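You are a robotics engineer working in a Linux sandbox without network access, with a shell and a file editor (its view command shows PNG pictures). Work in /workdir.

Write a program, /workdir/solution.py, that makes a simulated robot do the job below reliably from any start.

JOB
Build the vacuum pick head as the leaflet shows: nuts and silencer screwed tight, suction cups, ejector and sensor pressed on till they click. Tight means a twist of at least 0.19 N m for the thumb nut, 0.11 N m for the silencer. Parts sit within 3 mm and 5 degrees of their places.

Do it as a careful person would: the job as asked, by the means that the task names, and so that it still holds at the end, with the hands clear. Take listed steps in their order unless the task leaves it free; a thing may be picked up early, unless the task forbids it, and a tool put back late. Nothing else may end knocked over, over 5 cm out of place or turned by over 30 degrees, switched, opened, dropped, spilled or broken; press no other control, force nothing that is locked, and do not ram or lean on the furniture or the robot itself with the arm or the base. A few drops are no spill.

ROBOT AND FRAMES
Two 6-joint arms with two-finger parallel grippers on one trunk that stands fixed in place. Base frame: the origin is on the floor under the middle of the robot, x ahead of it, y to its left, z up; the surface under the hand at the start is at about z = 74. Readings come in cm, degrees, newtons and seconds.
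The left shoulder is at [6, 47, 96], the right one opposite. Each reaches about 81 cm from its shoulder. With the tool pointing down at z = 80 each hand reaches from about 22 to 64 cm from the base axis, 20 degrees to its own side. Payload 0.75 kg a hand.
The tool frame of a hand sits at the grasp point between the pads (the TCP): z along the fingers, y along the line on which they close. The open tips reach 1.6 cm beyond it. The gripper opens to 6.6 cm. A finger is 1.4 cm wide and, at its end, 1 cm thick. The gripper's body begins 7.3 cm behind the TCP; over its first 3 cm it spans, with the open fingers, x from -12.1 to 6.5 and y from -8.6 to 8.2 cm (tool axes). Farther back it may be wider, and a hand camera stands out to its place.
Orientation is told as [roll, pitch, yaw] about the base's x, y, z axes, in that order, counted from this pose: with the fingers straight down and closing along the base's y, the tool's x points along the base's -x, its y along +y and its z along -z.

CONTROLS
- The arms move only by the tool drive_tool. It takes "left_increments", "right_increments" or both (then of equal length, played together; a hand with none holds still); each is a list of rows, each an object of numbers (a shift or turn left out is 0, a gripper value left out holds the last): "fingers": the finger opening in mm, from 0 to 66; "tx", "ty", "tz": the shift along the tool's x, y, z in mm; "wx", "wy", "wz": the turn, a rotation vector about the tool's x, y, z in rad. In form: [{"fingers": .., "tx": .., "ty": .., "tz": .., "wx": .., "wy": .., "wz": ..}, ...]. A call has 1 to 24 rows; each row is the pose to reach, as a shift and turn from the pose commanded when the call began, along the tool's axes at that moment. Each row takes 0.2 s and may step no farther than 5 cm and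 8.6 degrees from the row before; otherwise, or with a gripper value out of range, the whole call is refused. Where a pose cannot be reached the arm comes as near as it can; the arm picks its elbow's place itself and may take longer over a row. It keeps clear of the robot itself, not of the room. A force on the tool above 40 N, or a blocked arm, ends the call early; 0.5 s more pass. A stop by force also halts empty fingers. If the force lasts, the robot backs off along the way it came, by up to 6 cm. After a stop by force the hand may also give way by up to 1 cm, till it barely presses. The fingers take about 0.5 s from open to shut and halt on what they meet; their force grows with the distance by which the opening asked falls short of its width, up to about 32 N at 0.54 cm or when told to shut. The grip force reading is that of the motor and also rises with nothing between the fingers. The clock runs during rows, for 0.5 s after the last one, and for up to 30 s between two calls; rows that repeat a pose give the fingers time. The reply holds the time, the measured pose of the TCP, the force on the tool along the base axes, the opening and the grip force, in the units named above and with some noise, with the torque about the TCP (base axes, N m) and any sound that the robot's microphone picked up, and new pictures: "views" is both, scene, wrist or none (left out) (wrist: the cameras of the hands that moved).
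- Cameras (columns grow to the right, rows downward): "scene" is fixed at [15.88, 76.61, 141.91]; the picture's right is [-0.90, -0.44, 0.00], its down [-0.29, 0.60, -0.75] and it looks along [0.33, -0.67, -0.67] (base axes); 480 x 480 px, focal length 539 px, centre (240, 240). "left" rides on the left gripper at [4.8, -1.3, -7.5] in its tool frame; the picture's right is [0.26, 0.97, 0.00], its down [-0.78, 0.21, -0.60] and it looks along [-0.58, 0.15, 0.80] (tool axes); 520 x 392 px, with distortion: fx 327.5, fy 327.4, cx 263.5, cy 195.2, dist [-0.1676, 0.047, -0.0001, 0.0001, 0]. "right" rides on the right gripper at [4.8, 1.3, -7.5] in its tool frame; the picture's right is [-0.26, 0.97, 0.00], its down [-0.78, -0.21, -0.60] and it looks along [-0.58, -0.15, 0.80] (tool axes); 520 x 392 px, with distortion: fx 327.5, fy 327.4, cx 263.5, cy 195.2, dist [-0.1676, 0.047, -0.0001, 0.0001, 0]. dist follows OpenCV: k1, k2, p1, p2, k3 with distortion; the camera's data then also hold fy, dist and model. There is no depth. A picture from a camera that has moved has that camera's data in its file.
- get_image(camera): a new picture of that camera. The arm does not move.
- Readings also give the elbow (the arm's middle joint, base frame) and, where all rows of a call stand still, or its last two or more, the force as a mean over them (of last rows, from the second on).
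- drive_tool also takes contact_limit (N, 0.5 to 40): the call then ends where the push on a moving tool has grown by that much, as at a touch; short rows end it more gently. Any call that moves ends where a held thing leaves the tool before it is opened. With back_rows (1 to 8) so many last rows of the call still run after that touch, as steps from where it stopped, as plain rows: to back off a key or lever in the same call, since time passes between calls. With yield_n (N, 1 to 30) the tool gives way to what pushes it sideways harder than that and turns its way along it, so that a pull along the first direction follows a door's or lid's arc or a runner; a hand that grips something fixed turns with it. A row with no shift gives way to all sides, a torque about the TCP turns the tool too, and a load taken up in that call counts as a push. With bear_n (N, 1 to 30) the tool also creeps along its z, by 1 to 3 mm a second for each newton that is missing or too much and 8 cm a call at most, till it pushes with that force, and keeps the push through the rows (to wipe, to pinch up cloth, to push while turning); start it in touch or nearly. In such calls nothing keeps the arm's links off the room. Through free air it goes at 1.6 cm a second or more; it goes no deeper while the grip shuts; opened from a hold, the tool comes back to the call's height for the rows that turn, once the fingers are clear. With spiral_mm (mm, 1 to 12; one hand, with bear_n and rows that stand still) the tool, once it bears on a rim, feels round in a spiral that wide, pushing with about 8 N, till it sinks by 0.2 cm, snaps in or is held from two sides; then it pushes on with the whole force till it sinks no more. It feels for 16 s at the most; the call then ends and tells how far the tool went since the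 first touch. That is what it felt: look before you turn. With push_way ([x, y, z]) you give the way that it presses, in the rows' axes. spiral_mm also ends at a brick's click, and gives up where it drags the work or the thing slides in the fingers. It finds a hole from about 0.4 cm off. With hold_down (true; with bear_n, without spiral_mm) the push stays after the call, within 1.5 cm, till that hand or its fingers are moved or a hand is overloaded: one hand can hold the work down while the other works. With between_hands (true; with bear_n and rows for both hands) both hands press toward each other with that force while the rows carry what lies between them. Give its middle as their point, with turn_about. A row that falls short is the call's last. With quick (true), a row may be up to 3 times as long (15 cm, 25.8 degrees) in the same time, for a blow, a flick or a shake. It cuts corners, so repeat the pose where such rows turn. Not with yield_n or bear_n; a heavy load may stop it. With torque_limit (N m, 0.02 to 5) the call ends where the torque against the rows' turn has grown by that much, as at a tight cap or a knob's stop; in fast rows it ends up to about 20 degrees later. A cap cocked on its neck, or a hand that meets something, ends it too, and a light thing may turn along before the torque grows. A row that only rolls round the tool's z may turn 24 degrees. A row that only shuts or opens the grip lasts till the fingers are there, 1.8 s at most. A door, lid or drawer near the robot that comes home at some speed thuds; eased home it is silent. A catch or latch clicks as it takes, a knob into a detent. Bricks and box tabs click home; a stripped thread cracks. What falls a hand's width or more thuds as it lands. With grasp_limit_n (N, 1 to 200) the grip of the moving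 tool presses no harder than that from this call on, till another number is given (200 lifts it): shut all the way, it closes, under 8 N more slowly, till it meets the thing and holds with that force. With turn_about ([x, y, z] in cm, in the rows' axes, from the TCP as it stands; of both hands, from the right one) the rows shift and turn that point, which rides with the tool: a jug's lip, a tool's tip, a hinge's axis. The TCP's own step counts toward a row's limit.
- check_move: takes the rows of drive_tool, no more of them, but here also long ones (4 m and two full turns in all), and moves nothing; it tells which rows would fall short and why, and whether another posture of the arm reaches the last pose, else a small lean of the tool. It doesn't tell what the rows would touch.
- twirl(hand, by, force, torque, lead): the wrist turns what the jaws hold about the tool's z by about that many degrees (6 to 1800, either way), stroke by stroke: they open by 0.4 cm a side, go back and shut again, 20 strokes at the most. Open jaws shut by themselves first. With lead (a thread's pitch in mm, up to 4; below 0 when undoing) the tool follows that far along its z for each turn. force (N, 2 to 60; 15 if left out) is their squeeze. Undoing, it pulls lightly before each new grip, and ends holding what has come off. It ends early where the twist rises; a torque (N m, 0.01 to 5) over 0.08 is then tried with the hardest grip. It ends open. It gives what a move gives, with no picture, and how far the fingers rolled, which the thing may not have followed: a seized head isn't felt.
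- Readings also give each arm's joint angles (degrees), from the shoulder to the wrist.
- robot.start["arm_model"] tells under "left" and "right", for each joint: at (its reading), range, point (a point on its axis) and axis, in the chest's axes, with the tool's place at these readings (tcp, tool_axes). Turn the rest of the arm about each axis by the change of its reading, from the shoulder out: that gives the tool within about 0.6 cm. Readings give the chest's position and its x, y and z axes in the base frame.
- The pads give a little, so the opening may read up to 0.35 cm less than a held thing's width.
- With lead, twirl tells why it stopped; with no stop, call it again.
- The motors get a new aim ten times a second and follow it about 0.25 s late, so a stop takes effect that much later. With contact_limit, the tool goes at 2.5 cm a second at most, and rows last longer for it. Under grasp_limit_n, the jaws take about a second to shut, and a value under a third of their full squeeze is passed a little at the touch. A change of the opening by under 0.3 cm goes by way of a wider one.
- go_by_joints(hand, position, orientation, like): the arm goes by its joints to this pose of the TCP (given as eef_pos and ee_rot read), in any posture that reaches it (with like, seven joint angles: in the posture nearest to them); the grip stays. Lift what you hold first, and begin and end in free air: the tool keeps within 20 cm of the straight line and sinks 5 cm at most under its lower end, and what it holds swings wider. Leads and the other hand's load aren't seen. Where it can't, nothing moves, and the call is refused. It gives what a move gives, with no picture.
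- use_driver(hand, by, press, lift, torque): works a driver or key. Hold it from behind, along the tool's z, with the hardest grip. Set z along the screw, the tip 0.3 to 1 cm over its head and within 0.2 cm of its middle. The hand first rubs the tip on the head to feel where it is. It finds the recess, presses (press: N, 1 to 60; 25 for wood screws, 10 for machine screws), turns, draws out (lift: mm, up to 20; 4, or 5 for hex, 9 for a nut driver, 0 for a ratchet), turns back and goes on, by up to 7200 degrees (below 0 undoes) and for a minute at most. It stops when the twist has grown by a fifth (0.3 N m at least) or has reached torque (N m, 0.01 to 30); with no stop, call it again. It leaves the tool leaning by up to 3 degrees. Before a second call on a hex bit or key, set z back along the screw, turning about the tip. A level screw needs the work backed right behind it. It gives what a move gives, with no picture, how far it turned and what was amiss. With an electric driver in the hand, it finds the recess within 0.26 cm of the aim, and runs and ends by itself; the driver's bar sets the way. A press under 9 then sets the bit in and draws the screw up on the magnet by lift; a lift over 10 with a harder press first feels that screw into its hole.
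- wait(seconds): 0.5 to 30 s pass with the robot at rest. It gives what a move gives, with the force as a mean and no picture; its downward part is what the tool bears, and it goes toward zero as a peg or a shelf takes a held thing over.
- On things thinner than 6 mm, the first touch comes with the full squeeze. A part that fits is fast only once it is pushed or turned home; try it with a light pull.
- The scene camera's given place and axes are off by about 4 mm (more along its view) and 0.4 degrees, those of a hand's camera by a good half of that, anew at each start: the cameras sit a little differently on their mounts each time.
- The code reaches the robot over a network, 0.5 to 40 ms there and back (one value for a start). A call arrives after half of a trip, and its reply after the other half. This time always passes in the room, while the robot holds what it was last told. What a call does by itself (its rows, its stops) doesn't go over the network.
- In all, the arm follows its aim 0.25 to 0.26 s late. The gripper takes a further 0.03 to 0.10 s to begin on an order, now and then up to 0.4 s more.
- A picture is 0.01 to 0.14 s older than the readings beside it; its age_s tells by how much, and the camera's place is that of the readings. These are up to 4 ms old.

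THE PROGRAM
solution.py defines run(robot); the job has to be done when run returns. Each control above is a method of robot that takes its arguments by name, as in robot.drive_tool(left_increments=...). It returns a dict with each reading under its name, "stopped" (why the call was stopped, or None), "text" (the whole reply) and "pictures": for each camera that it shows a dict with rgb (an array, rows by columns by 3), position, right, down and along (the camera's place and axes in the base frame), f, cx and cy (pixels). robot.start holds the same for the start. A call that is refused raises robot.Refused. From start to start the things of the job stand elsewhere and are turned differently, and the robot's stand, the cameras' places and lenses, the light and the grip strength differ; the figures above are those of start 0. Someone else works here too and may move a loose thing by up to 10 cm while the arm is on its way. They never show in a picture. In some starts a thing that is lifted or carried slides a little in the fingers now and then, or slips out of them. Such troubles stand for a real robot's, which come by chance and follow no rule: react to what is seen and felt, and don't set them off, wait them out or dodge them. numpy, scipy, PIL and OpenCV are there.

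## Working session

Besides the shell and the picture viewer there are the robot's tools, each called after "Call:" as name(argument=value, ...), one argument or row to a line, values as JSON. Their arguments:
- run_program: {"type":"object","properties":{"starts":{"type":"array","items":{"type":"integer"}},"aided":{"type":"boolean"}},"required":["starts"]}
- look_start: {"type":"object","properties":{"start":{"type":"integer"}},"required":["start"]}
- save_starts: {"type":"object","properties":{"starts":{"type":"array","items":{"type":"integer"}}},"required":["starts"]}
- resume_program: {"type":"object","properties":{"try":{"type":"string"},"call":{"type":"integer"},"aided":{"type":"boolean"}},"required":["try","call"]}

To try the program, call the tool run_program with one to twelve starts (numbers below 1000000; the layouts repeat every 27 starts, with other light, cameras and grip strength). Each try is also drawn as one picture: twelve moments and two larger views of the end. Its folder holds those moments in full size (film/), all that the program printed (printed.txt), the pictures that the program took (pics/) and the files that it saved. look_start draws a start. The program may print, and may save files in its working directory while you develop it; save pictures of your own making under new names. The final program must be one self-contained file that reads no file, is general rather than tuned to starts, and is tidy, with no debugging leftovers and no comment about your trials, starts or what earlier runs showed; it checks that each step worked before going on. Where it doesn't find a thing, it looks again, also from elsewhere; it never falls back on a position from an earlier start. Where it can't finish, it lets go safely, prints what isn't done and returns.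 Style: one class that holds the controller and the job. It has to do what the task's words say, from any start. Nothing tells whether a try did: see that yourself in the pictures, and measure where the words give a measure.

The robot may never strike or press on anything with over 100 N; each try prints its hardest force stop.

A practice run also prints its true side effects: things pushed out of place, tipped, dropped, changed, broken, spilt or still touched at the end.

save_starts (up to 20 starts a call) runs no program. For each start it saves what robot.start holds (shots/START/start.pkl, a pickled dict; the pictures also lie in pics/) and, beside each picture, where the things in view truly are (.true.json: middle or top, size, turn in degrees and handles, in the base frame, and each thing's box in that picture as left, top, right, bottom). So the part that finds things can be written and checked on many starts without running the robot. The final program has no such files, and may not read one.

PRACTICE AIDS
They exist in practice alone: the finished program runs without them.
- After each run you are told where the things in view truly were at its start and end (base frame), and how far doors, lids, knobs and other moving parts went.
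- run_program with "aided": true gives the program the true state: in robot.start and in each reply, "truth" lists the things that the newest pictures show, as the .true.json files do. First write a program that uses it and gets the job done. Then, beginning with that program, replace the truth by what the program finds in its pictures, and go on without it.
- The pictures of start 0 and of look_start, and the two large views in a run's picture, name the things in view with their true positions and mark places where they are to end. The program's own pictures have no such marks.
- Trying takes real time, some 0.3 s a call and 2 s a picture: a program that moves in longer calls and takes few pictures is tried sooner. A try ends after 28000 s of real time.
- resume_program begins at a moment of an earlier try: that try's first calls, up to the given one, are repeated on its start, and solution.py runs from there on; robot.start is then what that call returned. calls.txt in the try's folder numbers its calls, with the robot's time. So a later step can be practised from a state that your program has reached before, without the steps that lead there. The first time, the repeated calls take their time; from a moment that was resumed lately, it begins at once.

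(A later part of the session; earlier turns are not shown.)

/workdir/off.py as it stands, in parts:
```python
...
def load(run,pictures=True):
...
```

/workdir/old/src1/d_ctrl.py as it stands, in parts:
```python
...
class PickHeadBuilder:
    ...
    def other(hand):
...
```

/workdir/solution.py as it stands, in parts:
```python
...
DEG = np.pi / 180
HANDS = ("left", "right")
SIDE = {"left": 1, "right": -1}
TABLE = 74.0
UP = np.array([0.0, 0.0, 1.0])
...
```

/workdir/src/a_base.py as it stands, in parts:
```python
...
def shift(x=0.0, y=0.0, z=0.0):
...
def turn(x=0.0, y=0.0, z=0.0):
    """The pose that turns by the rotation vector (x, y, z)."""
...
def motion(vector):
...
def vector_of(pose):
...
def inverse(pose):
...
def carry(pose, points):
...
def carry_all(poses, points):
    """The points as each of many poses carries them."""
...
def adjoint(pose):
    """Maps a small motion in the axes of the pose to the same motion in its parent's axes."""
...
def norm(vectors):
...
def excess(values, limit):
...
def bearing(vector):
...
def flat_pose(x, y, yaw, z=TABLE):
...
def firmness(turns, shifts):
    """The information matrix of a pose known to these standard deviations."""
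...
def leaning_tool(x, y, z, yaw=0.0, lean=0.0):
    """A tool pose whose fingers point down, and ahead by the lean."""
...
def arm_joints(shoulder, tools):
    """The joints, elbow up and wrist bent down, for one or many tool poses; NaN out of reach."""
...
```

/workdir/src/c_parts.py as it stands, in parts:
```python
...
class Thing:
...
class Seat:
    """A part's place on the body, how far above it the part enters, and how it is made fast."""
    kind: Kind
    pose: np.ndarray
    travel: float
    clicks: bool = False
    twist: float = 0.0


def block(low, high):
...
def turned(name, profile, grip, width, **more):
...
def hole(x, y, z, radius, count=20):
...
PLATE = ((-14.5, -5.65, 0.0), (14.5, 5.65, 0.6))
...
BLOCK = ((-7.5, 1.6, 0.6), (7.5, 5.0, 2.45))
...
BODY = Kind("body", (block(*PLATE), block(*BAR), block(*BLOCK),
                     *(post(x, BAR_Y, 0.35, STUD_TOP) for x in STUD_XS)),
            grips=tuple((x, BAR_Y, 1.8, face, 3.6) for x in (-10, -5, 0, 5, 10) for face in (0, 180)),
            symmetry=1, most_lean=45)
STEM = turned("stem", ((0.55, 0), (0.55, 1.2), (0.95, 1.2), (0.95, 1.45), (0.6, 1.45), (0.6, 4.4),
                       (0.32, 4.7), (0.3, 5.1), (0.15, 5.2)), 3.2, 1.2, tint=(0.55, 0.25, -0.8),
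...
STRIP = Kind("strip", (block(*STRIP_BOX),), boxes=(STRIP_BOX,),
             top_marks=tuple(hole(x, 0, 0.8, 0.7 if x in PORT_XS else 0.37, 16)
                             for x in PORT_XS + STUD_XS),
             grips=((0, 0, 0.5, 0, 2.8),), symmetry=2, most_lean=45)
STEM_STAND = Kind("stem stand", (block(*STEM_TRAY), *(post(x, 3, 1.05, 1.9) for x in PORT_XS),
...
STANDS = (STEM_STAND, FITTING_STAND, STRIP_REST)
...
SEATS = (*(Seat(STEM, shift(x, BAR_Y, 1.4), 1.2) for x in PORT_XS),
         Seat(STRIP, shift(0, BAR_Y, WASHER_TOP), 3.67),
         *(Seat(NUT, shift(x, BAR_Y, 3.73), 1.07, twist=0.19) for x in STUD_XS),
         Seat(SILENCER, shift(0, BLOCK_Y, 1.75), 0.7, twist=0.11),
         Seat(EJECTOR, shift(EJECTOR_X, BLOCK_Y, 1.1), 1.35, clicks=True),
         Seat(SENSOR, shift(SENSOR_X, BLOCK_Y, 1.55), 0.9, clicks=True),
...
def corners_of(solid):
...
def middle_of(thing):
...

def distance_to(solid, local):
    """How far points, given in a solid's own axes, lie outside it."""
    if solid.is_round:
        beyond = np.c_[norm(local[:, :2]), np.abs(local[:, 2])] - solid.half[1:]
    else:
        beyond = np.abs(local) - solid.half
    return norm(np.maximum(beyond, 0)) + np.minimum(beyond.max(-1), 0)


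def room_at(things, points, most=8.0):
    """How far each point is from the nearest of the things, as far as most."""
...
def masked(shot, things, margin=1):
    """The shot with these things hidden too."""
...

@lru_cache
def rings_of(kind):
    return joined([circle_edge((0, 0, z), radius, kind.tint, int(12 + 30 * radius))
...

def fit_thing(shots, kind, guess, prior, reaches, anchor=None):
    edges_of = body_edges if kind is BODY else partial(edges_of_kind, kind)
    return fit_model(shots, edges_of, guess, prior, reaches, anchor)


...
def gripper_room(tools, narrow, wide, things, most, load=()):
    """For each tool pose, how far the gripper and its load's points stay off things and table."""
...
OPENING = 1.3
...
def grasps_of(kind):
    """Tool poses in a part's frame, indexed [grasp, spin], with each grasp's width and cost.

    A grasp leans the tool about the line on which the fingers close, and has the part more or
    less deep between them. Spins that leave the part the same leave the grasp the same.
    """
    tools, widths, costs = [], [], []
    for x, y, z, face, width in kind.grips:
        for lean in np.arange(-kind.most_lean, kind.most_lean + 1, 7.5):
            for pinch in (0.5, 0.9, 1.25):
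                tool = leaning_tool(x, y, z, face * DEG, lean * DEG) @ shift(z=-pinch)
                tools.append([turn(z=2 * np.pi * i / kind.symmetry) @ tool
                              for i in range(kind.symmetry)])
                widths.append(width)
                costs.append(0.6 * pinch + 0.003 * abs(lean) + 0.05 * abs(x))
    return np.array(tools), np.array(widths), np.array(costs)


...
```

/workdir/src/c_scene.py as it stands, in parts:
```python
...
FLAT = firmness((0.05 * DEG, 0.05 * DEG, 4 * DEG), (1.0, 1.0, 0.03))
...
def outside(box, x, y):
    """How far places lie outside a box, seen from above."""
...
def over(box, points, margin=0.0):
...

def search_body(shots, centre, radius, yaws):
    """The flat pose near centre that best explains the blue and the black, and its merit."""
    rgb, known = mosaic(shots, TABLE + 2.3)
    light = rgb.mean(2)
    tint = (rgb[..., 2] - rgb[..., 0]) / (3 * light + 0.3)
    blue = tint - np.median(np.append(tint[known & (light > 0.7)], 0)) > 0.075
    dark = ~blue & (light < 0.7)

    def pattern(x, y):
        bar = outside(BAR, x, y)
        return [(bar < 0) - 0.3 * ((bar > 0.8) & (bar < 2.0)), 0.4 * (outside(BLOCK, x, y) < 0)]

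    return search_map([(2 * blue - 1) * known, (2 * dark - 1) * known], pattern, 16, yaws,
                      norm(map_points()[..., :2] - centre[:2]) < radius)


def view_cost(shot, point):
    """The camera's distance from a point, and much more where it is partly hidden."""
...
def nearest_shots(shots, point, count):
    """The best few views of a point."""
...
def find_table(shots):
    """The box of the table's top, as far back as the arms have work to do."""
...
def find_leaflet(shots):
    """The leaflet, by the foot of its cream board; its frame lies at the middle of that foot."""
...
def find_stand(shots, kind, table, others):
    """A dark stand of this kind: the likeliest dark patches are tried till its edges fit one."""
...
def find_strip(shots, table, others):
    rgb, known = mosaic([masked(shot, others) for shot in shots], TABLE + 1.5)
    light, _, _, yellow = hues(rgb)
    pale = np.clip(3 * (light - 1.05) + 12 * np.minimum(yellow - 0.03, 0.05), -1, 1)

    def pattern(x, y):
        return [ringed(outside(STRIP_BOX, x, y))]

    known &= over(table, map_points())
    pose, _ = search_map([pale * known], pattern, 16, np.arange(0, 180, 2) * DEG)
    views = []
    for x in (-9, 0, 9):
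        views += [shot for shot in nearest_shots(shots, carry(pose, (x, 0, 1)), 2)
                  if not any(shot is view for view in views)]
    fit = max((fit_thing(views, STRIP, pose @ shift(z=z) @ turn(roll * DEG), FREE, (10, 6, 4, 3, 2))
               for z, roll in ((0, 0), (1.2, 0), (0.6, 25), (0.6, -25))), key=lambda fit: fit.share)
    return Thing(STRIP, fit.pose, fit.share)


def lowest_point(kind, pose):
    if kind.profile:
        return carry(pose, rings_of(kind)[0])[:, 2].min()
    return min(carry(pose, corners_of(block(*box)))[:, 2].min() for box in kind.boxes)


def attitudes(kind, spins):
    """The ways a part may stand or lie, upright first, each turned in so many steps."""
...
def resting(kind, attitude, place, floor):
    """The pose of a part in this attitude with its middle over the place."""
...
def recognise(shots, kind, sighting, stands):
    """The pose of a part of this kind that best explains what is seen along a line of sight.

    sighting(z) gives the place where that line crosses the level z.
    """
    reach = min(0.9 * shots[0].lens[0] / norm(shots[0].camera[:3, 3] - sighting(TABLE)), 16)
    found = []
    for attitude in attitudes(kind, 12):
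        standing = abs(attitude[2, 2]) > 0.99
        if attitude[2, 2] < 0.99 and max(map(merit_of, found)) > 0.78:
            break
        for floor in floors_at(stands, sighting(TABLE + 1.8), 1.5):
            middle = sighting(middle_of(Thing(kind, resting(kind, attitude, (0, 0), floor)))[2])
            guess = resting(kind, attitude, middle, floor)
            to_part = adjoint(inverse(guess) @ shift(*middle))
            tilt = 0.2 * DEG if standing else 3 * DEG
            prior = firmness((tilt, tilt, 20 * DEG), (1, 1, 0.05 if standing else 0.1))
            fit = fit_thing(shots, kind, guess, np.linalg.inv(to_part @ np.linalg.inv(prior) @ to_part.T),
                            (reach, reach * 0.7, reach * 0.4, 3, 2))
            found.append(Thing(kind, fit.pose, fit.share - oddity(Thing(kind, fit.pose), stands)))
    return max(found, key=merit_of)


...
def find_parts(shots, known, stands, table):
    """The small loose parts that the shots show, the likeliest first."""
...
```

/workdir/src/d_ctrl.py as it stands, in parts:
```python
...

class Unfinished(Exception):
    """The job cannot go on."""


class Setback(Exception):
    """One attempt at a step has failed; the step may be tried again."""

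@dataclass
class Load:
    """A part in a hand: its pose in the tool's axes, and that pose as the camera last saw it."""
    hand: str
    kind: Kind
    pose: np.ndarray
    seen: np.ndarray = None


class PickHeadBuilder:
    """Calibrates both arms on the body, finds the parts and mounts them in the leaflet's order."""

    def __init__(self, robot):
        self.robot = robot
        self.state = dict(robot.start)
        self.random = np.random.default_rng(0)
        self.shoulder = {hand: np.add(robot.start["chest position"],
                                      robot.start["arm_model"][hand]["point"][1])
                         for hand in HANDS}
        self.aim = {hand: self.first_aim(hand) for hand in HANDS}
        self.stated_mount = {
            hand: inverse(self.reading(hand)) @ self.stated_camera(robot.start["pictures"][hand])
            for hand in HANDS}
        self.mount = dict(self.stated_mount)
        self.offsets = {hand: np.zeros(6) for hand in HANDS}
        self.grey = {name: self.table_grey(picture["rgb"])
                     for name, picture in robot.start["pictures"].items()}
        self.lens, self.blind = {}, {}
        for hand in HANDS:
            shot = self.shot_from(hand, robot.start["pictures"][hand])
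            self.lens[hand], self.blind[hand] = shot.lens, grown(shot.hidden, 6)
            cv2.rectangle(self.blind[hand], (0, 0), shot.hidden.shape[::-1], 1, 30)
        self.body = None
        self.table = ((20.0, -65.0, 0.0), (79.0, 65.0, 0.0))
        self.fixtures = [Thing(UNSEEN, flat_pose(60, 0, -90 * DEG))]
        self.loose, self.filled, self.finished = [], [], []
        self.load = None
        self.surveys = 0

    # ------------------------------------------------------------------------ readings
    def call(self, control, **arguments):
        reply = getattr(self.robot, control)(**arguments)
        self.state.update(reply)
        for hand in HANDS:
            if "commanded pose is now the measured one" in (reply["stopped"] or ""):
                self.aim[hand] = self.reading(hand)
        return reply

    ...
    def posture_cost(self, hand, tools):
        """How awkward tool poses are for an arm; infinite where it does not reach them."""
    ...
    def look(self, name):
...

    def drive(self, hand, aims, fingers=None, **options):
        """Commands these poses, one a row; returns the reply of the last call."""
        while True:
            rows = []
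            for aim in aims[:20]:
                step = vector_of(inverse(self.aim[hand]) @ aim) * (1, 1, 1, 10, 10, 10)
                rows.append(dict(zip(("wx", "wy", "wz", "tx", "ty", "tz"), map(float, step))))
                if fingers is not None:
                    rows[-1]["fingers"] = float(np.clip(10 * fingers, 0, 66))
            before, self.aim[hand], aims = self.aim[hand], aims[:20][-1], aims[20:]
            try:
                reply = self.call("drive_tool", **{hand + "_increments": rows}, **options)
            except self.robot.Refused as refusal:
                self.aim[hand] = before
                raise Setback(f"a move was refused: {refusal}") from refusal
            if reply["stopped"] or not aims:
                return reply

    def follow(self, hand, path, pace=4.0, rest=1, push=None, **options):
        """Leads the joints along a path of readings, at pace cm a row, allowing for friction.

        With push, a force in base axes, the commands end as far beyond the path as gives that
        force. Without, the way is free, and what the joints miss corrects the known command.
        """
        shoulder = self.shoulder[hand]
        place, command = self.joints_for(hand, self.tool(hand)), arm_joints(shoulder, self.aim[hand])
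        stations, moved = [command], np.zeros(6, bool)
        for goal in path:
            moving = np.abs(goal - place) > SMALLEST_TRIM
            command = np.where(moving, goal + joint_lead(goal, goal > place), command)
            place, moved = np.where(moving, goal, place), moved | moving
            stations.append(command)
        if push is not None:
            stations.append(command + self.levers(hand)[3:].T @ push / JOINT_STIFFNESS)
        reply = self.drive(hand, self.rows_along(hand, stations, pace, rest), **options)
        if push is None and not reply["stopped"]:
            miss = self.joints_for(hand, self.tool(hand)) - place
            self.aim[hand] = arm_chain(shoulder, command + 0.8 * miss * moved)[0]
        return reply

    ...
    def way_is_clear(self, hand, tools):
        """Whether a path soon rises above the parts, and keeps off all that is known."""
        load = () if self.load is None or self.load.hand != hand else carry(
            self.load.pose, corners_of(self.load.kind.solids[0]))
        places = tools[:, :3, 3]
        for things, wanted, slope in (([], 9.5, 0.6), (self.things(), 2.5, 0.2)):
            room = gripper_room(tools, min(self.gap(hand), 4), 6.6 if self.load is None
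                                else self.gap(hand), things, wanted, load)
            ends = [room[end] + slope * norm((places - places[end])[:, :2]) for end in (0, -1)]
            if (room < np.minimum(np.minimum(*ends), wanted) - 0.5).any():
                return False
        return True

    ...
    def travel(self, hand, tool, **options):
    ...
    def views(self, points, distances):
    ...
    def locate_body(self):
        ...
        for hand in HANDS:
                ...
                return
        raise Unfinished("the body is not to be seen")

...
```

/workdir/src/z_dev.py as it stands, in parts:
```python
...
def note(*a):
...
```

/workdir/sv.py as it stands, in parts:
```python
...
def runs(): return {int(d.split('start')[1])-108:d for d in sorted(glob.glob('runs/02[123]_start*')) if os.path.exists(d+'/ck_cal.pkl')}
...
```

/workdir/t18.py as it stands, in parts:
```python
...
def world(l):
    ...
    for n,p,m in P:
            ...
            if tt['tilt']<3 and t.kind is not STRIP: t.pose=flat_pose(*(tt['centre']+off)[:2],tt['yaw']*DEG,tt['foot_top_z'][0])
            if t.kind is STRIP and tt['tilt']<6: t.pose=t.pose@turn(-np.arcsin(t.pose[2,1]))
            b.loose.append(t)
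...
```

View /workdir/tmp/a.png

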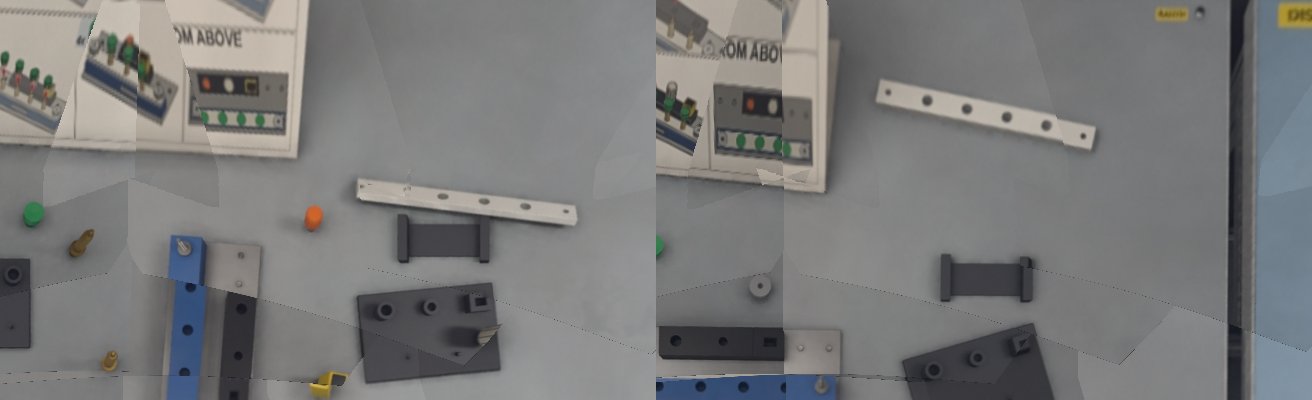

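```bash
cd /workdir && grep -h "heard" runs/0*/notes.txt | sed 's/.*\(heard[^]]*\).*/\1/' | sort | uniq -c; python3 - <<'EOF'
s=open('src/c_parts.py').read()
s=s.replace("grips=((0, 0, 0.5, 0, 2.8),)","grips=tuple((x, 0, 0.5, 0, 2.8) for x in (0, -2, 2))")
s=s.replace("    twist: float = 0.0\n","    twist: float = 0.0\n    turns: float = 0.0\n").replace("1.07, twist=0.19)","1.07, twist=0.19, turns=6)").replace("0.7, twist=0.11)","0.7, twist=0.11, turns=3)")
s=s.replace('''STEM = turned("stem"''','''BODY_BUT_BAR = replace(BODY, solids=BODY.solids[:1] + BODY.solids[2:])
STEM = turned("stem"''')
s=s.replace('''def distance_to(solid, local):''','''def points_of(thing):
    """Points along the edges of a thing's main solid."""
    corners = carry(thing.pose, corners_of(thing.kind.solids[0]))
    return np.linspace(corners, np.roll(corners, 2, 0), 2 + 40 // len(corners) ** 1 * (len(corners) < 9)).reshape(-1, 3)


def distance_to(solid, local):''').replace("2 + 40 // len(corners) ** 1 * (len(corners) < 9)).reshape","96 // len(corners) - 3, False).reshape")
s=s.replace('''def fit_thing(''','''def about(pose, point, information):
    """Information given in base axes about a point, in the axes of a pose."""
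    to_point = adjoint(shift(*-np.asarray(point)) @ pose)
    return to_point.T @ information @ to_point


def fit_thing(''')
s=s.replace('''@lru_cache
def grasps_of(kind):''','''def spins_of(kind):
    return np.array([turn(z=2 * np.pi * i / kind.symmetry) for i in range(kind.symmetry)])


@lru_cache
def grasps_of(kind):''').replace('''                tool = leaning_tool(x, y, z, face * DEG, lean * DEG) @ shift(z=-pinch)
                tools.append([turn(z=2 * np.pi * i / kind.symmetry) @ tool
                              for i in range(kind.symmetry)])
''','''                tool = leaning_tool(x, y, z, face * DEG, lean * DEG) @ shift(z=-pinch)
                tools.append(spins_of(kind) @ tool)
''')
open('src/c_parts.py','w').write(s)

s=open('src/c_scene.py').read()
s=s.replace('''            to_part = adjoint(inverse(guess) @ shift(*middle))
''','').replace('''            fit = fit_thing(shots, kind, guess, np.linalg.inv(to_part @ np.linalg.inv(prior) @ to_part.T),
''','''            fit = fit_thing(shots, kind, guess, about(guess, middle, prior),
''')
a=s.index("    fit = max((fit_thing(views, STRIP"); b=s.index("def lowest_point")
s=s[:a]+'''    return fitted_strip(views, pose)


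def fitted_strip(shots, guess):
    """The strip about there: on the table, on its rest, or askew between the two."""
    flat, found = flat_pose(*guess[:2, 3], bearing(guess[:3, 0])), []
    for z, roll in ((0, 0), (1.2, 0), (0.65, 28), (0.65, -28)):
        prior = firmness(((3 if roll else 0.1) * DEG, 3 * DEG, 5 * DEG), (1.0, 1.0, 0.3))
        fit = fit_thing(shots, STRIP, flat @ shift(z=z) @ turn(roll * DEG), prior, (12, 8, 5, 3, 2))
        sunk = TABLE - (fit.pose[2, 3] if not roll else lowest_point(STRIP, fit.pose))
        pose = shift(z=sunk * (sunk > -0.3)) @ fit.pose
        found.append(Thing(STRIP, pose, fit.share - 0.05 * bool(roll)))
    return max(found, key=merit_of)


'''+s[b:]
s=s.replace('''def search_body(shots, centre, radius, yaws):
    """The flat pose near centre that best explains the blue and the black, and its merit."""''','''def search_body(shots, centre, radius, yaws, covered=False):
    """The flat pose near centre that best explains the blue and the black, and its merit.

    covered tells that the strip lies on the blue bar.
    """''').replace('''        return [(bar < 0) - 0.3 * ((bar > 0.8) & (bar < 2.0)), 0.4 * (outside(BLOCK, x, y) < 0)]''','''        return [(bar < 0) * np.where(covered & (bar < -0.5), -0.2, 1) - 0.3 * (abs(bar - 1.4) < 0.6),
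                0.4 * (outside(BLOCK, x, y) < 0)]''')
open('src/c_scene.py','w').write(s)

s=open('src/d_ctrl.py').read()
a=s.index("    def drive(self"); b=s.index("    def follow(self")
s=s[:a]+'''    def send(self, hand, steps, fingers, **options):
        """Commands these small motions from the present aim, one a row."""
        rows = [dict(zip(("wx", "wy", "wz", "tx", "ty", "tz"),
                         map(float, step * np.array([1, 1, 1, 10, 10, 10])))) for step in steps]
        if fingers is not None:
            rows[0]["fingers"] = float(np.clip(10 * fingers, 0, 66))
        before, self.aim[hand] = self.aim[hand], self.aim[hand] @ motion(steps[-1])
        try:
            return self.call("drive_tool", **{hand + "_increments": rows}, **options)
        except self.robot.Refused as refusal:
            self.aim[hand] = before
            raise Setback(f"a move was refused: {refusal}") from refusal

    def drive(self, hand, aims, fingers=None, **options):
        """Commands these poses, one a row; returns the reply of the last call."""
        for first in range(0, len(aims), 20):
            steps = [vector_of(inverse(self.aim[hand]) @ aim) for aim in aims[first:first + 20]]
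            reply = self.send(hand, steps, fingers, **options)
            if reply["stopped"]:
                break
        return reply

    def roll(self, hand, angle, fingers=None, **options):
        """Turns the last joint alone to this angle, once the fingers have had time to open."""
        way = angle - arm_joints(self.shoulder[hand], self.aim[hand])[5]
        angles = np.linspace(0, way, 2 + int(abs(way) / (23.5 * DEG)))[1:]
        angles = np.r_[[0, 0] * (fingers is not None), angles, way]
        return self.send(hand, np.outer(angles, (0, 0, 1, 0, 0, 0)), fingers, **options)

'''+s[b:]
s=s.replace('''        self.state.update(reply)
''','''        self.state.update(reply)
        self.sounds += "".join(line for line in reply["text"].splitlines() if "heard" in line)
''').replace("        self.load = None\n        self.surveys","        self.load = None\n        self.sounds = \"\"\n        self.surveys")
s=s.replace('''    kind: Kind
    pose: np.ndarray
    seen: np.ndarray = None''','''    kind: Kind
    width: float
    pose: np.ndarray
    seen: np.ndarray''')
s=s.replace('''else carry(
            self.load.pose, corners_of(self.load.kind.solids[0]))''','''else points_of(self.load)''')
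open('src/d_ctrl.py','w').write(s)
EOF
cat > src/e_plan.py <<'EOF'
    # ------------------------------------------------------------------------ what stands where

    def mounted(self):
        return [Thing(seat.kind, self.body @ seat.pose) for seat in self.filled]

    def things(self, *without):
        """All that is known to stand on the table, but for the given loose things."""
        body = [] if self.body is None else [Thing(BODY, self.body)]
        return body + self.mounted() + self.fixtures + [part for part in self.loose
                                                        if part not in without]

    def stands(self):
        return [thing for thing in self.fixtures if thing.kind in STANDS]

    def wanted(self, kind):
        return sum(seat.kind is kind and seat not in self.filled for seat in SEATS)

    def overview(self):
        """Pictures of the whole table from both hands, each time from other places."""
        ahead, aside, spin = ((0, 0, 0), (3, 10, 15), (6, 4, -20))[self.surveys % 3]
        self.surveys += 1
        shots = []
        for hand in sorted(HANDS, key=lambda name: abs(self.tool(name)[1, 3])):
            for x, y, height, yaw, lean in OVERVIEW:
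                tool = leaning_tool(x + ahead * (x < 45), SIDE[hand] * (y + aside), TABLE + height,
                                    SIDE[hand] * (yaw + spin) * DEG, lean * DEG)
                if np.isfinite(self.posture_cost(hand, tool)):
                    self.travel(hand, tool, fingers=6.6)
                    shots.append(self.look(hand))
        return shots

    def refit_body(self, shots, reaches=(10, 6, 4, 2, 2)):
        """Corrects the body's place; tells whether the shots show it there."""
        shots = [masked(shot, self.mounted(), 2) for shot in shots]
        fit = fit_thing(shots, BODY, self.body,
                        firmness((0.05 * DEG, 0.05 * DEG, 2 * DEG), (0.5, 0.5, 0.005)), reaches)
        note("  body", vector_of(inverse(self.body) @ fit.pose)[2:5] * (57.3, 1, 1), fit.count, round(fit.share, 2))  #D
        if fit.share > 0.5 and fit.count > 40:
            self.body = flat_pose(*fit.pose[:2, 3], bearing(fit.pose[:3, 0]))
        return fit.share > 0.5 and fit.count > 40

    def find_body(self, shots):
        """Finds the body in shots, where it was or else wherever it has gone."""
        if not self.refit_body(nearest_shots(shots, self.body[:3, 3], 3)):
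            self.body, _ = search_body(shots, self.body[:3, 3], 25, np.arange(0, 360, 4) * DEG,
                                       not self.wanted(STRIP))
            if not self.refit_body(nearest_shots(shots, self.body[:3, 3], 3), (14, 10, 6, 4, 2, 2)):
                raise Setback("the body is not to be seen")

    def survey(self):
        """Finds everything on the table anew."""
        shots = self.overview()
        self.table = find_table(shots)
        self.find_body(shots)
        self.fixtures, self.loose = [find_leaflet(shots)], []
        if self.wanted(STRIP):
            self.loose = [find_strip(shots, self.table, self.things())]
        for kind in STANDS:
            self.fixtures.append(find_stand(shots, kind, self.table, self.things()))
        self.fixtures = [thing for thing in self.fixtures if thing.merit > 0.3]
        self.loose += self.new_parts(shots, self.table)
        note("survey", report(self))  #D

    def new_parts(self, shots, area):
        """The small loose parts that the shots show within an area."""
        large = self.things(*(part for part in self.loose if part.kind is not STRIP))
        parts = find_parts(shots, large, self.stands(), area)
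        return [part for i, part in enumerate(parts) if part.merit > (
            0.3 if sum(other.kind is part.kind for other in parts[:i]) < self.wanted(part.kind)
            else 0.55)]

    def inspect(self, part):
        """Looks closely at a part and its neighbours; returns it as it now is, if it is there."""
        middle = middle_of(part)
        if part.kind is STRIP:
            shots = self.views(points_of(part), (22, 34))
            self.loose[self.loose.index(part)] = fitted_strip(shots, part.pose)
        else:
            shots = self.views(middle + hole(0, 0, 0, 3.5, 8)[0], (17, 24))
        for stand in self.stands():
            fit = fit_thing([masked(shot, self.loose) for shot in shots], stand.kind, stand.pose,
                            FLAT, (12, 8, 4, 2))
            if fit.share > 0.65 and fit.count > 60:
                stand.pose = fit.pose
        area = np.clip([middle - 9, middle + 9], *self.table)
        found = self.new_parts(shots, area)
        self.loose = found + [old for old in self.loose if old.kind is STRIP or not (
            room_at(found, middle_of(old)) < 0.8 or over(area, middle_of(old), 2)
            and min(view_cost(shot, middle_of(old)) for shot in shots) < 40)]
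        note("inspect", part.kind.name, middle, report(self, found + [p for p in self.loose if p.kind is STRIP is part.kind]))  #D
        return min((new for new in self.loose if new.kind is part.kind and new is not part
                    and new.merit > 0.4 and norm(middle_of(new) - middle) < 3.5),
                   key=lambda new: norm(middle_of(new) - middle), default=None)

    # ------------------------------------------------------------------------ planning

    def tool_costs(self, tools, widths, things, seat=None, least=0.18):
        """How awkward and how cramped it is to come to tool poses, indexed [hand, grasp, spin].

        At a screwed seat the tool must be upright and have room for whole turns.
        """
        raised = shift(z=3.5 + (seat.travel if seat else 0)) @ tools
        costs = np.array([np.maximum(self.posture_cost(hand, tools), self.posture_cost(hand, raised))
                          for hand in HANDS])
        reached = np.isfinite(costs).any(0)
        screwed = seat is not None and seat.twist > 0
        if screwed:
            costs[:, tools[..., 2, 2] > -np.cos(5 * DEG)] = np.inf
            reached[:] = np.isfinite(costs).any((0, 2))[:, None]
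        rooms = np.full(reached.shape, 1.0)
        for width in np.unique(widths):
            which = reached & (widths == width)[:, None]
            ways = np.array([tools[which], tools[which] @ shift(z=-2.5)])
            rooms[which] = gripper_room(ways, width - 0.2, width + OPENING, things, 1.0).min(0)
        if screwed:
            rooms[:] = rooms.min(1, keepdims=True)
        costs += np.where(rooms > least, 4 * excess(0.7, rooms), np.inf)
        return costs * (1 if seat is None else 1.5)

    def handling_costs(self, kind, pose, things, seat=None):
        """The cost of holding a part in this pose, indexed [hand, grasp, spin]."""
        tools, widths, own = grasps_of(kind)
        return self.tool_costs(pose @ tools, widths, things, seat) + own[:, None] / 2

    def resting_places(self, kind, things, ways, count):
        """For each way of resting, some well spread poses with free room all round the part."""
        places = np.array([(x, y, TABLE) for x in np.arange(self.table[0][0] + 4, 62, 2.0)
                           for y in np.arange(-44, 45, 2.0)])
        along = np.linspace(-1, 1, 9)[:, None] * excess(kind.solids[0].half[0], 1.4)
        poses = []
        for attitude in ways:
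            line = places[:, None] + along * attitude[:3, 0]
            room = room_at(things, line + UP, 6.0).min(1) * over(self.table, line, 3).all(1)
            merits = np.where(room > 3.2, room, -np.inf) - 0.08 * norm(places[:, :2] - (32, 0))
            for _ in range(count):
                if merits.max() > -np.inf:
                    place = places[merits.argmax()]
                    poses.append(resting(kind, attitude, place, TABLE))
                    merits[norm(places - place) < 9] = -np.inf
        return poses

    def best_move(self, source, rests, tables, onward):
        """The cheapest move to one of the rests, given their costs and what follows on each."""
        totals = source.min(2) + tables + np.reshape(onward, (-1, 1, 1))
        rest, hand, grasp = np.unravel_index(totals.argmin(), totals.shape)
        return Move(totals.min(), HANDS[hand], grasp, source[hand, grasp].argmin(), rests[rest])

    def way_to_seat(self, part, seat, things, effort=3):
        """The first move of a part's cheapest way to its seat, if need be by rests on the table."""
        kind = part.kind
        source = self.handling_costs(kind, part.pose, things)
        rests = [None]
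        tables = [self.handling_costs(kind, self.body @ seat.pose, things, seat).min(2)]
        ways = attitudes(kind, 24 if kind is STRIP else 8)
        upright = [way for way in ways if way[2, 2] > 0.9]
        lying = [way for way in ways if abs(way[2, 2]) < 0.2]
        for more, count in (([], 0), (upright, 4 + 8 // len(upright)), (lying, 3))[:effort]:
            for rest in self.resting_places(kind, things, more, count):
                rests.append(rest)
                tables.append(self.handling_costs(kind, rest, things).min(2))
            steps = np.array([(table + np.array(tables)).min((1, 2)) for table in tables]) + 4
            onward = np.r_[0, np.full(len(rests) - 1, np.inf)]
            for _ in range(3):
                onward = np.minimum(onward, (steps + onward).min(1))
            move = self.best_move(source, rests, np.array(tables), onward)
            if move.cost < 9 or np.isinf(source).all() or np.isinf(tables[0]).all():
                break
        return move

    def way_aside(self, part, keep_clear=()):
        """The move that takes a part to a free place away from the given things."""
        things = self.things(part)
        ways = [way for way in attitudes(part.kind, 24 if part.kind is STRIP else 8)
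                if way[2, 2] > 0.9 or abs(way[2, 2] - part.pose[2, 2]) < 0.3]
        rests = self.resting_places(part.kind, things + list(keep_clear), ways, 2 + 6 // len(ways))
        if not rests:
            raise Setback("there is no free place on the table")
        tables = [self.handling_costs(part.kind, rest, things).min(2) for rest in rests]
        return self.best_move(self.handling_costs(part.kind, part.pose, things), rests,
                              np.array(tables), [3 * (rest[2, 2] < 0.9) for rest in rests])

    def overreach(self, bodies):
        """How far the farthest screwed seat lies beyond an upright hand's reach, for each pose."""
        seats = carry_all(bodies, np.array([seat.pose[:3, 3] for seat in SEATS if seat.twist]))
        spans = [norm((seats - self.shoulder[hand])[..., :2]) for hand in HANDS]
        return np.min(spans, 0).max(-1) - UPRIGHT_REACH

    def way_of_body(self):
        """The least drag that brings the screwed seats in reach, and the parts in its way."""
        slides = np.array(list(product(np.arange(-20, 5), np.arange(-16, 17), range(-24, 25, 8))))
        place = np.r_[self.body[:2, 3], bearing(self.body[:3, 0])]
        goals = np.array([flat_pose(*place + slide * (1, 1, DEG)) for slide in slides])
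        corners = carry_all(goals, corners_of(BODY.solids[0]))
        good = (self.overreach(goals) < -1.5) & over(self.table, corners, 0.5).all(1)
        slides, goals = slides[good], goals[good]
        stages = np.array([[inverse(flat_pose(*place + share * slide * (1, 1, DEG)))
                            for share in np.linspace(0, 1, 6)] for slide in slides]).reshape(-1, 6, 4, 4)
        costs, blockers = norm(slides[:, :2]) + 0.2 * np.abs(slides[:, 2]), {}
        for thing in self.fixtures + self.loose:
            points = carry_all(stages, points_of(thing))
            room = outside(PLATE, points[..., 0], points[..., 1]).min(2)
            blockers[thing] = room.min(1) < np.minimum(room[:, 0] - 0.2, 1.3)
            costs += np.where(blockers[thing], 6 if thing in self.loose else np.inf, 0)
        for i in np.argsort(costs)[:min(60, np.isfinite(costs).sum())]:
            in_way = [part for part in self.loose if blockers[part][i]]
            others = [thing for thing in self.fixtures + self.loose if thing not in in_way]
            source, table = (self.handling_costs(BODY, pose, others + [Thing(BODY_BUT_BAR, pose)])
                             for pose in (self.body, goals[i]))
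            move = self.best_move(source, [goals[i]], table.min(2)[None], 0)
            if move.cost < np.inf:
                return move, in_way
        raise Setback("the body cannot be brought within reach")

EOF
python3 - <<'EOF'
s=open('/workdir/src/d_ctrl.py').read()
s=s.replace('''class PickHeadBuilder:''','''@dataclass
class Move:
    """How a part is to be taken, and the rest that it goes to, unless it goes to its seat."""
    cost: float
    hand: str
    grasp: int
    spin: int
    rest: np.ndarray


class PickHeadBuilder:''')
s=s.replace('''class Unfinished(Exception):''','''# Rows of x, y on the hand's own side, height over the table, yaw and lean.
OVERVIEW = ((22, 48, 30, 0, -10), (22, 28, 30, 0, -10), (22, 8, 30, 0, -10), (40, 6, 25, -15, 10),
            (48, 20, 25, 0, 10), (50, 44, 25, 0, 10))
# Where a part is tried on its seat: outward from the shoulder, and across.
PECKS = ((0, 0), (-0.17, 0), (0.17, 0), (0, 0.17), (0, -0.17), (-0.3, 0.14), (0.3, -0.14),
         (-0.3, -0.14), (0.3, 0.14))


class Unfinished(Exception):''')
open('/workdir/src/d_ctrl.py','w').write(s)
EOF
cat > t20.py <<'EOF'
from t18 import *
def one(l):
    b=world(l); out=f'L{l} '; t0=time.time()
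    def do(part,move):
        global n
        part.pose=move.rest
    try:
        if b.overreach(b.body)>0:
            move,way=b.way_of_body(); d=vector_of(move.rest@inverse(b.body))[2]/DEG
            out+=f'BODY {(move.rest-b.body)[:2,3].round()} {d:.0f} c{move.cost:.1f} '
            for p in way:
                m=b.way_aside(p,[Thing(BODY,move.rest)]); out+=f'aside {p.kind.name} {m.cost:.1f}; '; p.pose=m.rest
            b.body=move.rest
        for seat in SEATS:
            parts=[p for p in b.loose if p.kind is seat.kind]; p=min(parts,key=lambda p:b.way_to_seat(p,seat,b.things(p),1).cost); out+=f'| {p.kind.name[:3]}'
            for i in range(4):
                if p.kind is STRIP and abs(p.pose[2,1])>.15: p.pose=flat_pose(*middle_of(p)[:2],bearing(p.pose[:3,0])); m=b.way_aside(p)
                else: m=b.way_to_seat(p,seat,b.things(p))
                T=grasps_of(p.kind)[0][m.grasp,0]; lean=np.degrees(np.arccos(-T[2,2]))
                out+=f' {m.cost:.0f}'+(f'/{lean:.0f}' if lean>30 else '')
                if m.rest is None or np.isinf(m.cost): break
                p.pose=m.rest; out+='>' if m.rest[2,2]>.9 else '>L'
            b.loose.remove(p); b.filled.append(seat)
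    except Setback as e: out+=f'SETBACK {e}'
    return out+f' ({time.time()-t0:.0f}s)'
if __name__=='__main__':
    from multiprocessing import Pool
    with Pool(2) as P:
        for o in P.imap(one,[int(a) for a in sys.argv[1:]] or list(runs())): print(o,flush=True)
EOF
sed -i 's/t.pose=t.pose@turn(-np.arcsin(t.pose\[2,1\]))/t.pose=t.pose@turn(-np.arcsin(t.pose[2,1])); t.pose[2,3]=max(t.pose[2,3],74)/' t18.py; time python3 t20.py
```

```text
      3 heard: snap'
L0 | ste 0| ste 1| ste 1| ste 0| str 4| nut 1| nut 6> 1| sil 6> 0| eje 2| sen 2| cup 3| cup 3| cup 2| cup 4 (10s)
L1 BODY [-1. -5.] -0 c0.8 | ste 1| ste 2| ste 1| ste 1| str 2| nut 2| nut 8> 1| sil 0| eje 1| sen 1| cup 2| cup 4| cup 4| cup 3 (10s)
L2 SETBACK the body cannot be brought within reach (0s)
L3 | ste 0| ste 2| ste 1| ste 1| str 4| nut 2| nut 7> 2| sil 0| eje 2| sen 4/38| cup 4| cup 5/38| cup 4| cup 6/52 (9s)
L4 BODY [-11.  -5.] 8 c0.9 aside nut 0.8; | ste 1| ste 2| ste 2| ste 2| str 2| nut 2| nut 1| sil 0| eje 1| sen 1| cup 2| cup 5| cup 4| cup 10/52> 2 (15s)
L5 | ste 0| ste 0| ste 1| ste 3| str 4| nut 1| nut 7> 1| sil 5> 0| eje 1| sen 2| cup 2| cup 2| cup 2| cup 3 (12s)
L6 | ste 0| ste 0| ste 1| ste 2| str 3| nut 6> 1| nut 9/38> 1| sil 6> 0| eje 2| sen 1| cup 2| cup 2| cup 3| cup 4 (12s)
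L7 BODY [-2. -2.] -0 c0.8 | ste 1| ste 2| ste 2| ste 3/38| str 3| nut 2| nut 2| sil 0| eje 2| sen 1| cup 4| cup 5| cup 5/38| cup 6/45 (7s)
L8 BODY [-2. -2.] -0 c0.8 aside sensor 3.5; | ste 0| ste 0| ste 1| ste 3| str 2| nut 6> 1| nut 1| sil 0| eje 2| sen 1| cup 2| cup 2| cup 4| cup 5/38 (12s)
L9 BODY [-8. -6.] -16 c0.9 aside stem 0.3; aside nut 0.8; | ste 0| ste 1| ste 1| ste 2| str 4| nut 1| nut 2| sil 0| eje 1| sen 1| cup 5/38| cup 7/45| cup 7> 2| cup 10/45> 2 (17s)
L10 BODY [-3.  4.] 0 c0.9 | ste 0| ste 0| ste 0| ste 2| str 4| nut 6> 1| nut 2| sil 0| eje 1| sen 2| cup 2| cup 2| cup 2| cup 2 (12s)
L11 | ste 0| ste 0| ste 1| ste 2| str 4| nut 7> 1| nut 2| sil 1| eje 1| sen 1| cup 2| cup 2| cup 3| cup 5 (10s)
L12 BODY [-1. -4.] -24 c0.9 | ste 1| ste 3/38| ste 2| ste 1| str inf/45| nut 2| nut 2| sil 0| eje 1| sen 1| cup 6> 2| cup 6/45| cup 5| cup 4 (10s)
L13 BODY [-4.  0.] 0 c0.8 | ste 0| ste 1| ste 3| ste 7/38| str 2| nut 6> 1| nut 2| sil 5> 0| eje 2| sen 1| cup 2| cup 4| cup 5| cup 7/45 (11s)
L14 | ste 0| ste 0| ste 0| ste 0| str inf/45| nut 6> 1| nut 7> 1| sil 0| eje 5> 1| sen 1| cup 2| cup 2| cup 2| cup 6/38 (14s)
L15 BODY [-4.  2.] -0 c0.8 | ste 0| ste 0| ste 0| ste 2| str 11> 4| nut 6> 1| nut 6> 1| sil 5> 0| eje 3| sen 1| cup 2| cup 2| cup 2| cup 7/60 (15s)
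L16 | ste 0| ste 1| ste 2| ste 3/38| str 2| nut 6> 1| nut 1| sil 7/38> 1| eje 3| sen 1| cup 2| cup 2| cup 3| cup 4 (10s)
L17 | ste 0| ste 0| ste 1| ste 2| str 3| nut 6> 1| nut 1| sil 6> 0| eje 2| sen 8/52| cup 2| cup 2| cup 3| cup 5/38 (11s)
L18 BODY [-7. -3.] -16 c1.0 aside stem 0.3; aside nut 0.8; | ste 0| ste 1| ste 2| ste 5/38| str 3| nut 1| nut 2| sil 0| eje 1| sen 1| cup 2| cup 3| cup 4| cup 6/38 (13s)
L19 | ste 1| ste 2| ste 3/38| ste 5> 0| str 3| nut 2| nut 2| sil 5> 0| eje 1| sen 1| cup 2| cup 5| cup 7/45| cup 10/45> 2 (16s)
L20 BODY [-2.  2.] 0 c1.1 | ste 4/38| ste 2| ste 2| ste 17/98>L 10/60> 1| str 5| nut 2| nut 7> 2| sil 0| eje 4/38| sen 1| cup 5/38| cup 5/38| cup 4| cup 2 (13s)
L21 | ste 0| ste 1| ste 2| ste 2| str inf/45| nut 2| nut 2| sil 0| eje 1| sen 1| cup 2| cup 4| cup 5| cup 6/38 (8s)
L22 BODY [ -1. -11.] -24 c1.1 aside ejector 0.3; aside cup 0.5; aside stem 0.3; | ste 0| ste 1| ste 1| ste 3| str 2| nut 1| nut 1| sil 0| eje 1| sen 1| cup 2| cup 3| cup 4| cup 5/38 (17s)
L23 BODY [-1. -5.] 8 c1.0 aside nut 1.1; | ste 0| ste 0| ste 1| ste 2| str 4| nut 1| nut 13/45> 1| sil 0| eje 5| sen 1| cup 2| cup 2| cup 2| cup 3 (22s)
L24 | ste 0| ste 0| ste 0| ste 1| str 3| nut 6> 1| nut 7> 1| sil 5> 0| eje 7/38| sen 1| cup 2| cup 2| cup 2| cup 2 (14s)
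L26 BODY [-14.   2.] -24 c1.5 aside cup 0.5; aside stem 0.3; aside nut 1.3; | ste 0| ste 0| ste 2| ste 3/38| str 14/38>L 6/45| nut 6> 1| nut 1| sil 6> 0| eje 5> 1| sen 3| cup 2| cup 2| cup 2| cup 2 (23s)
real	2m51.291s
user	5m16.325s
sys	0m5.842s
```

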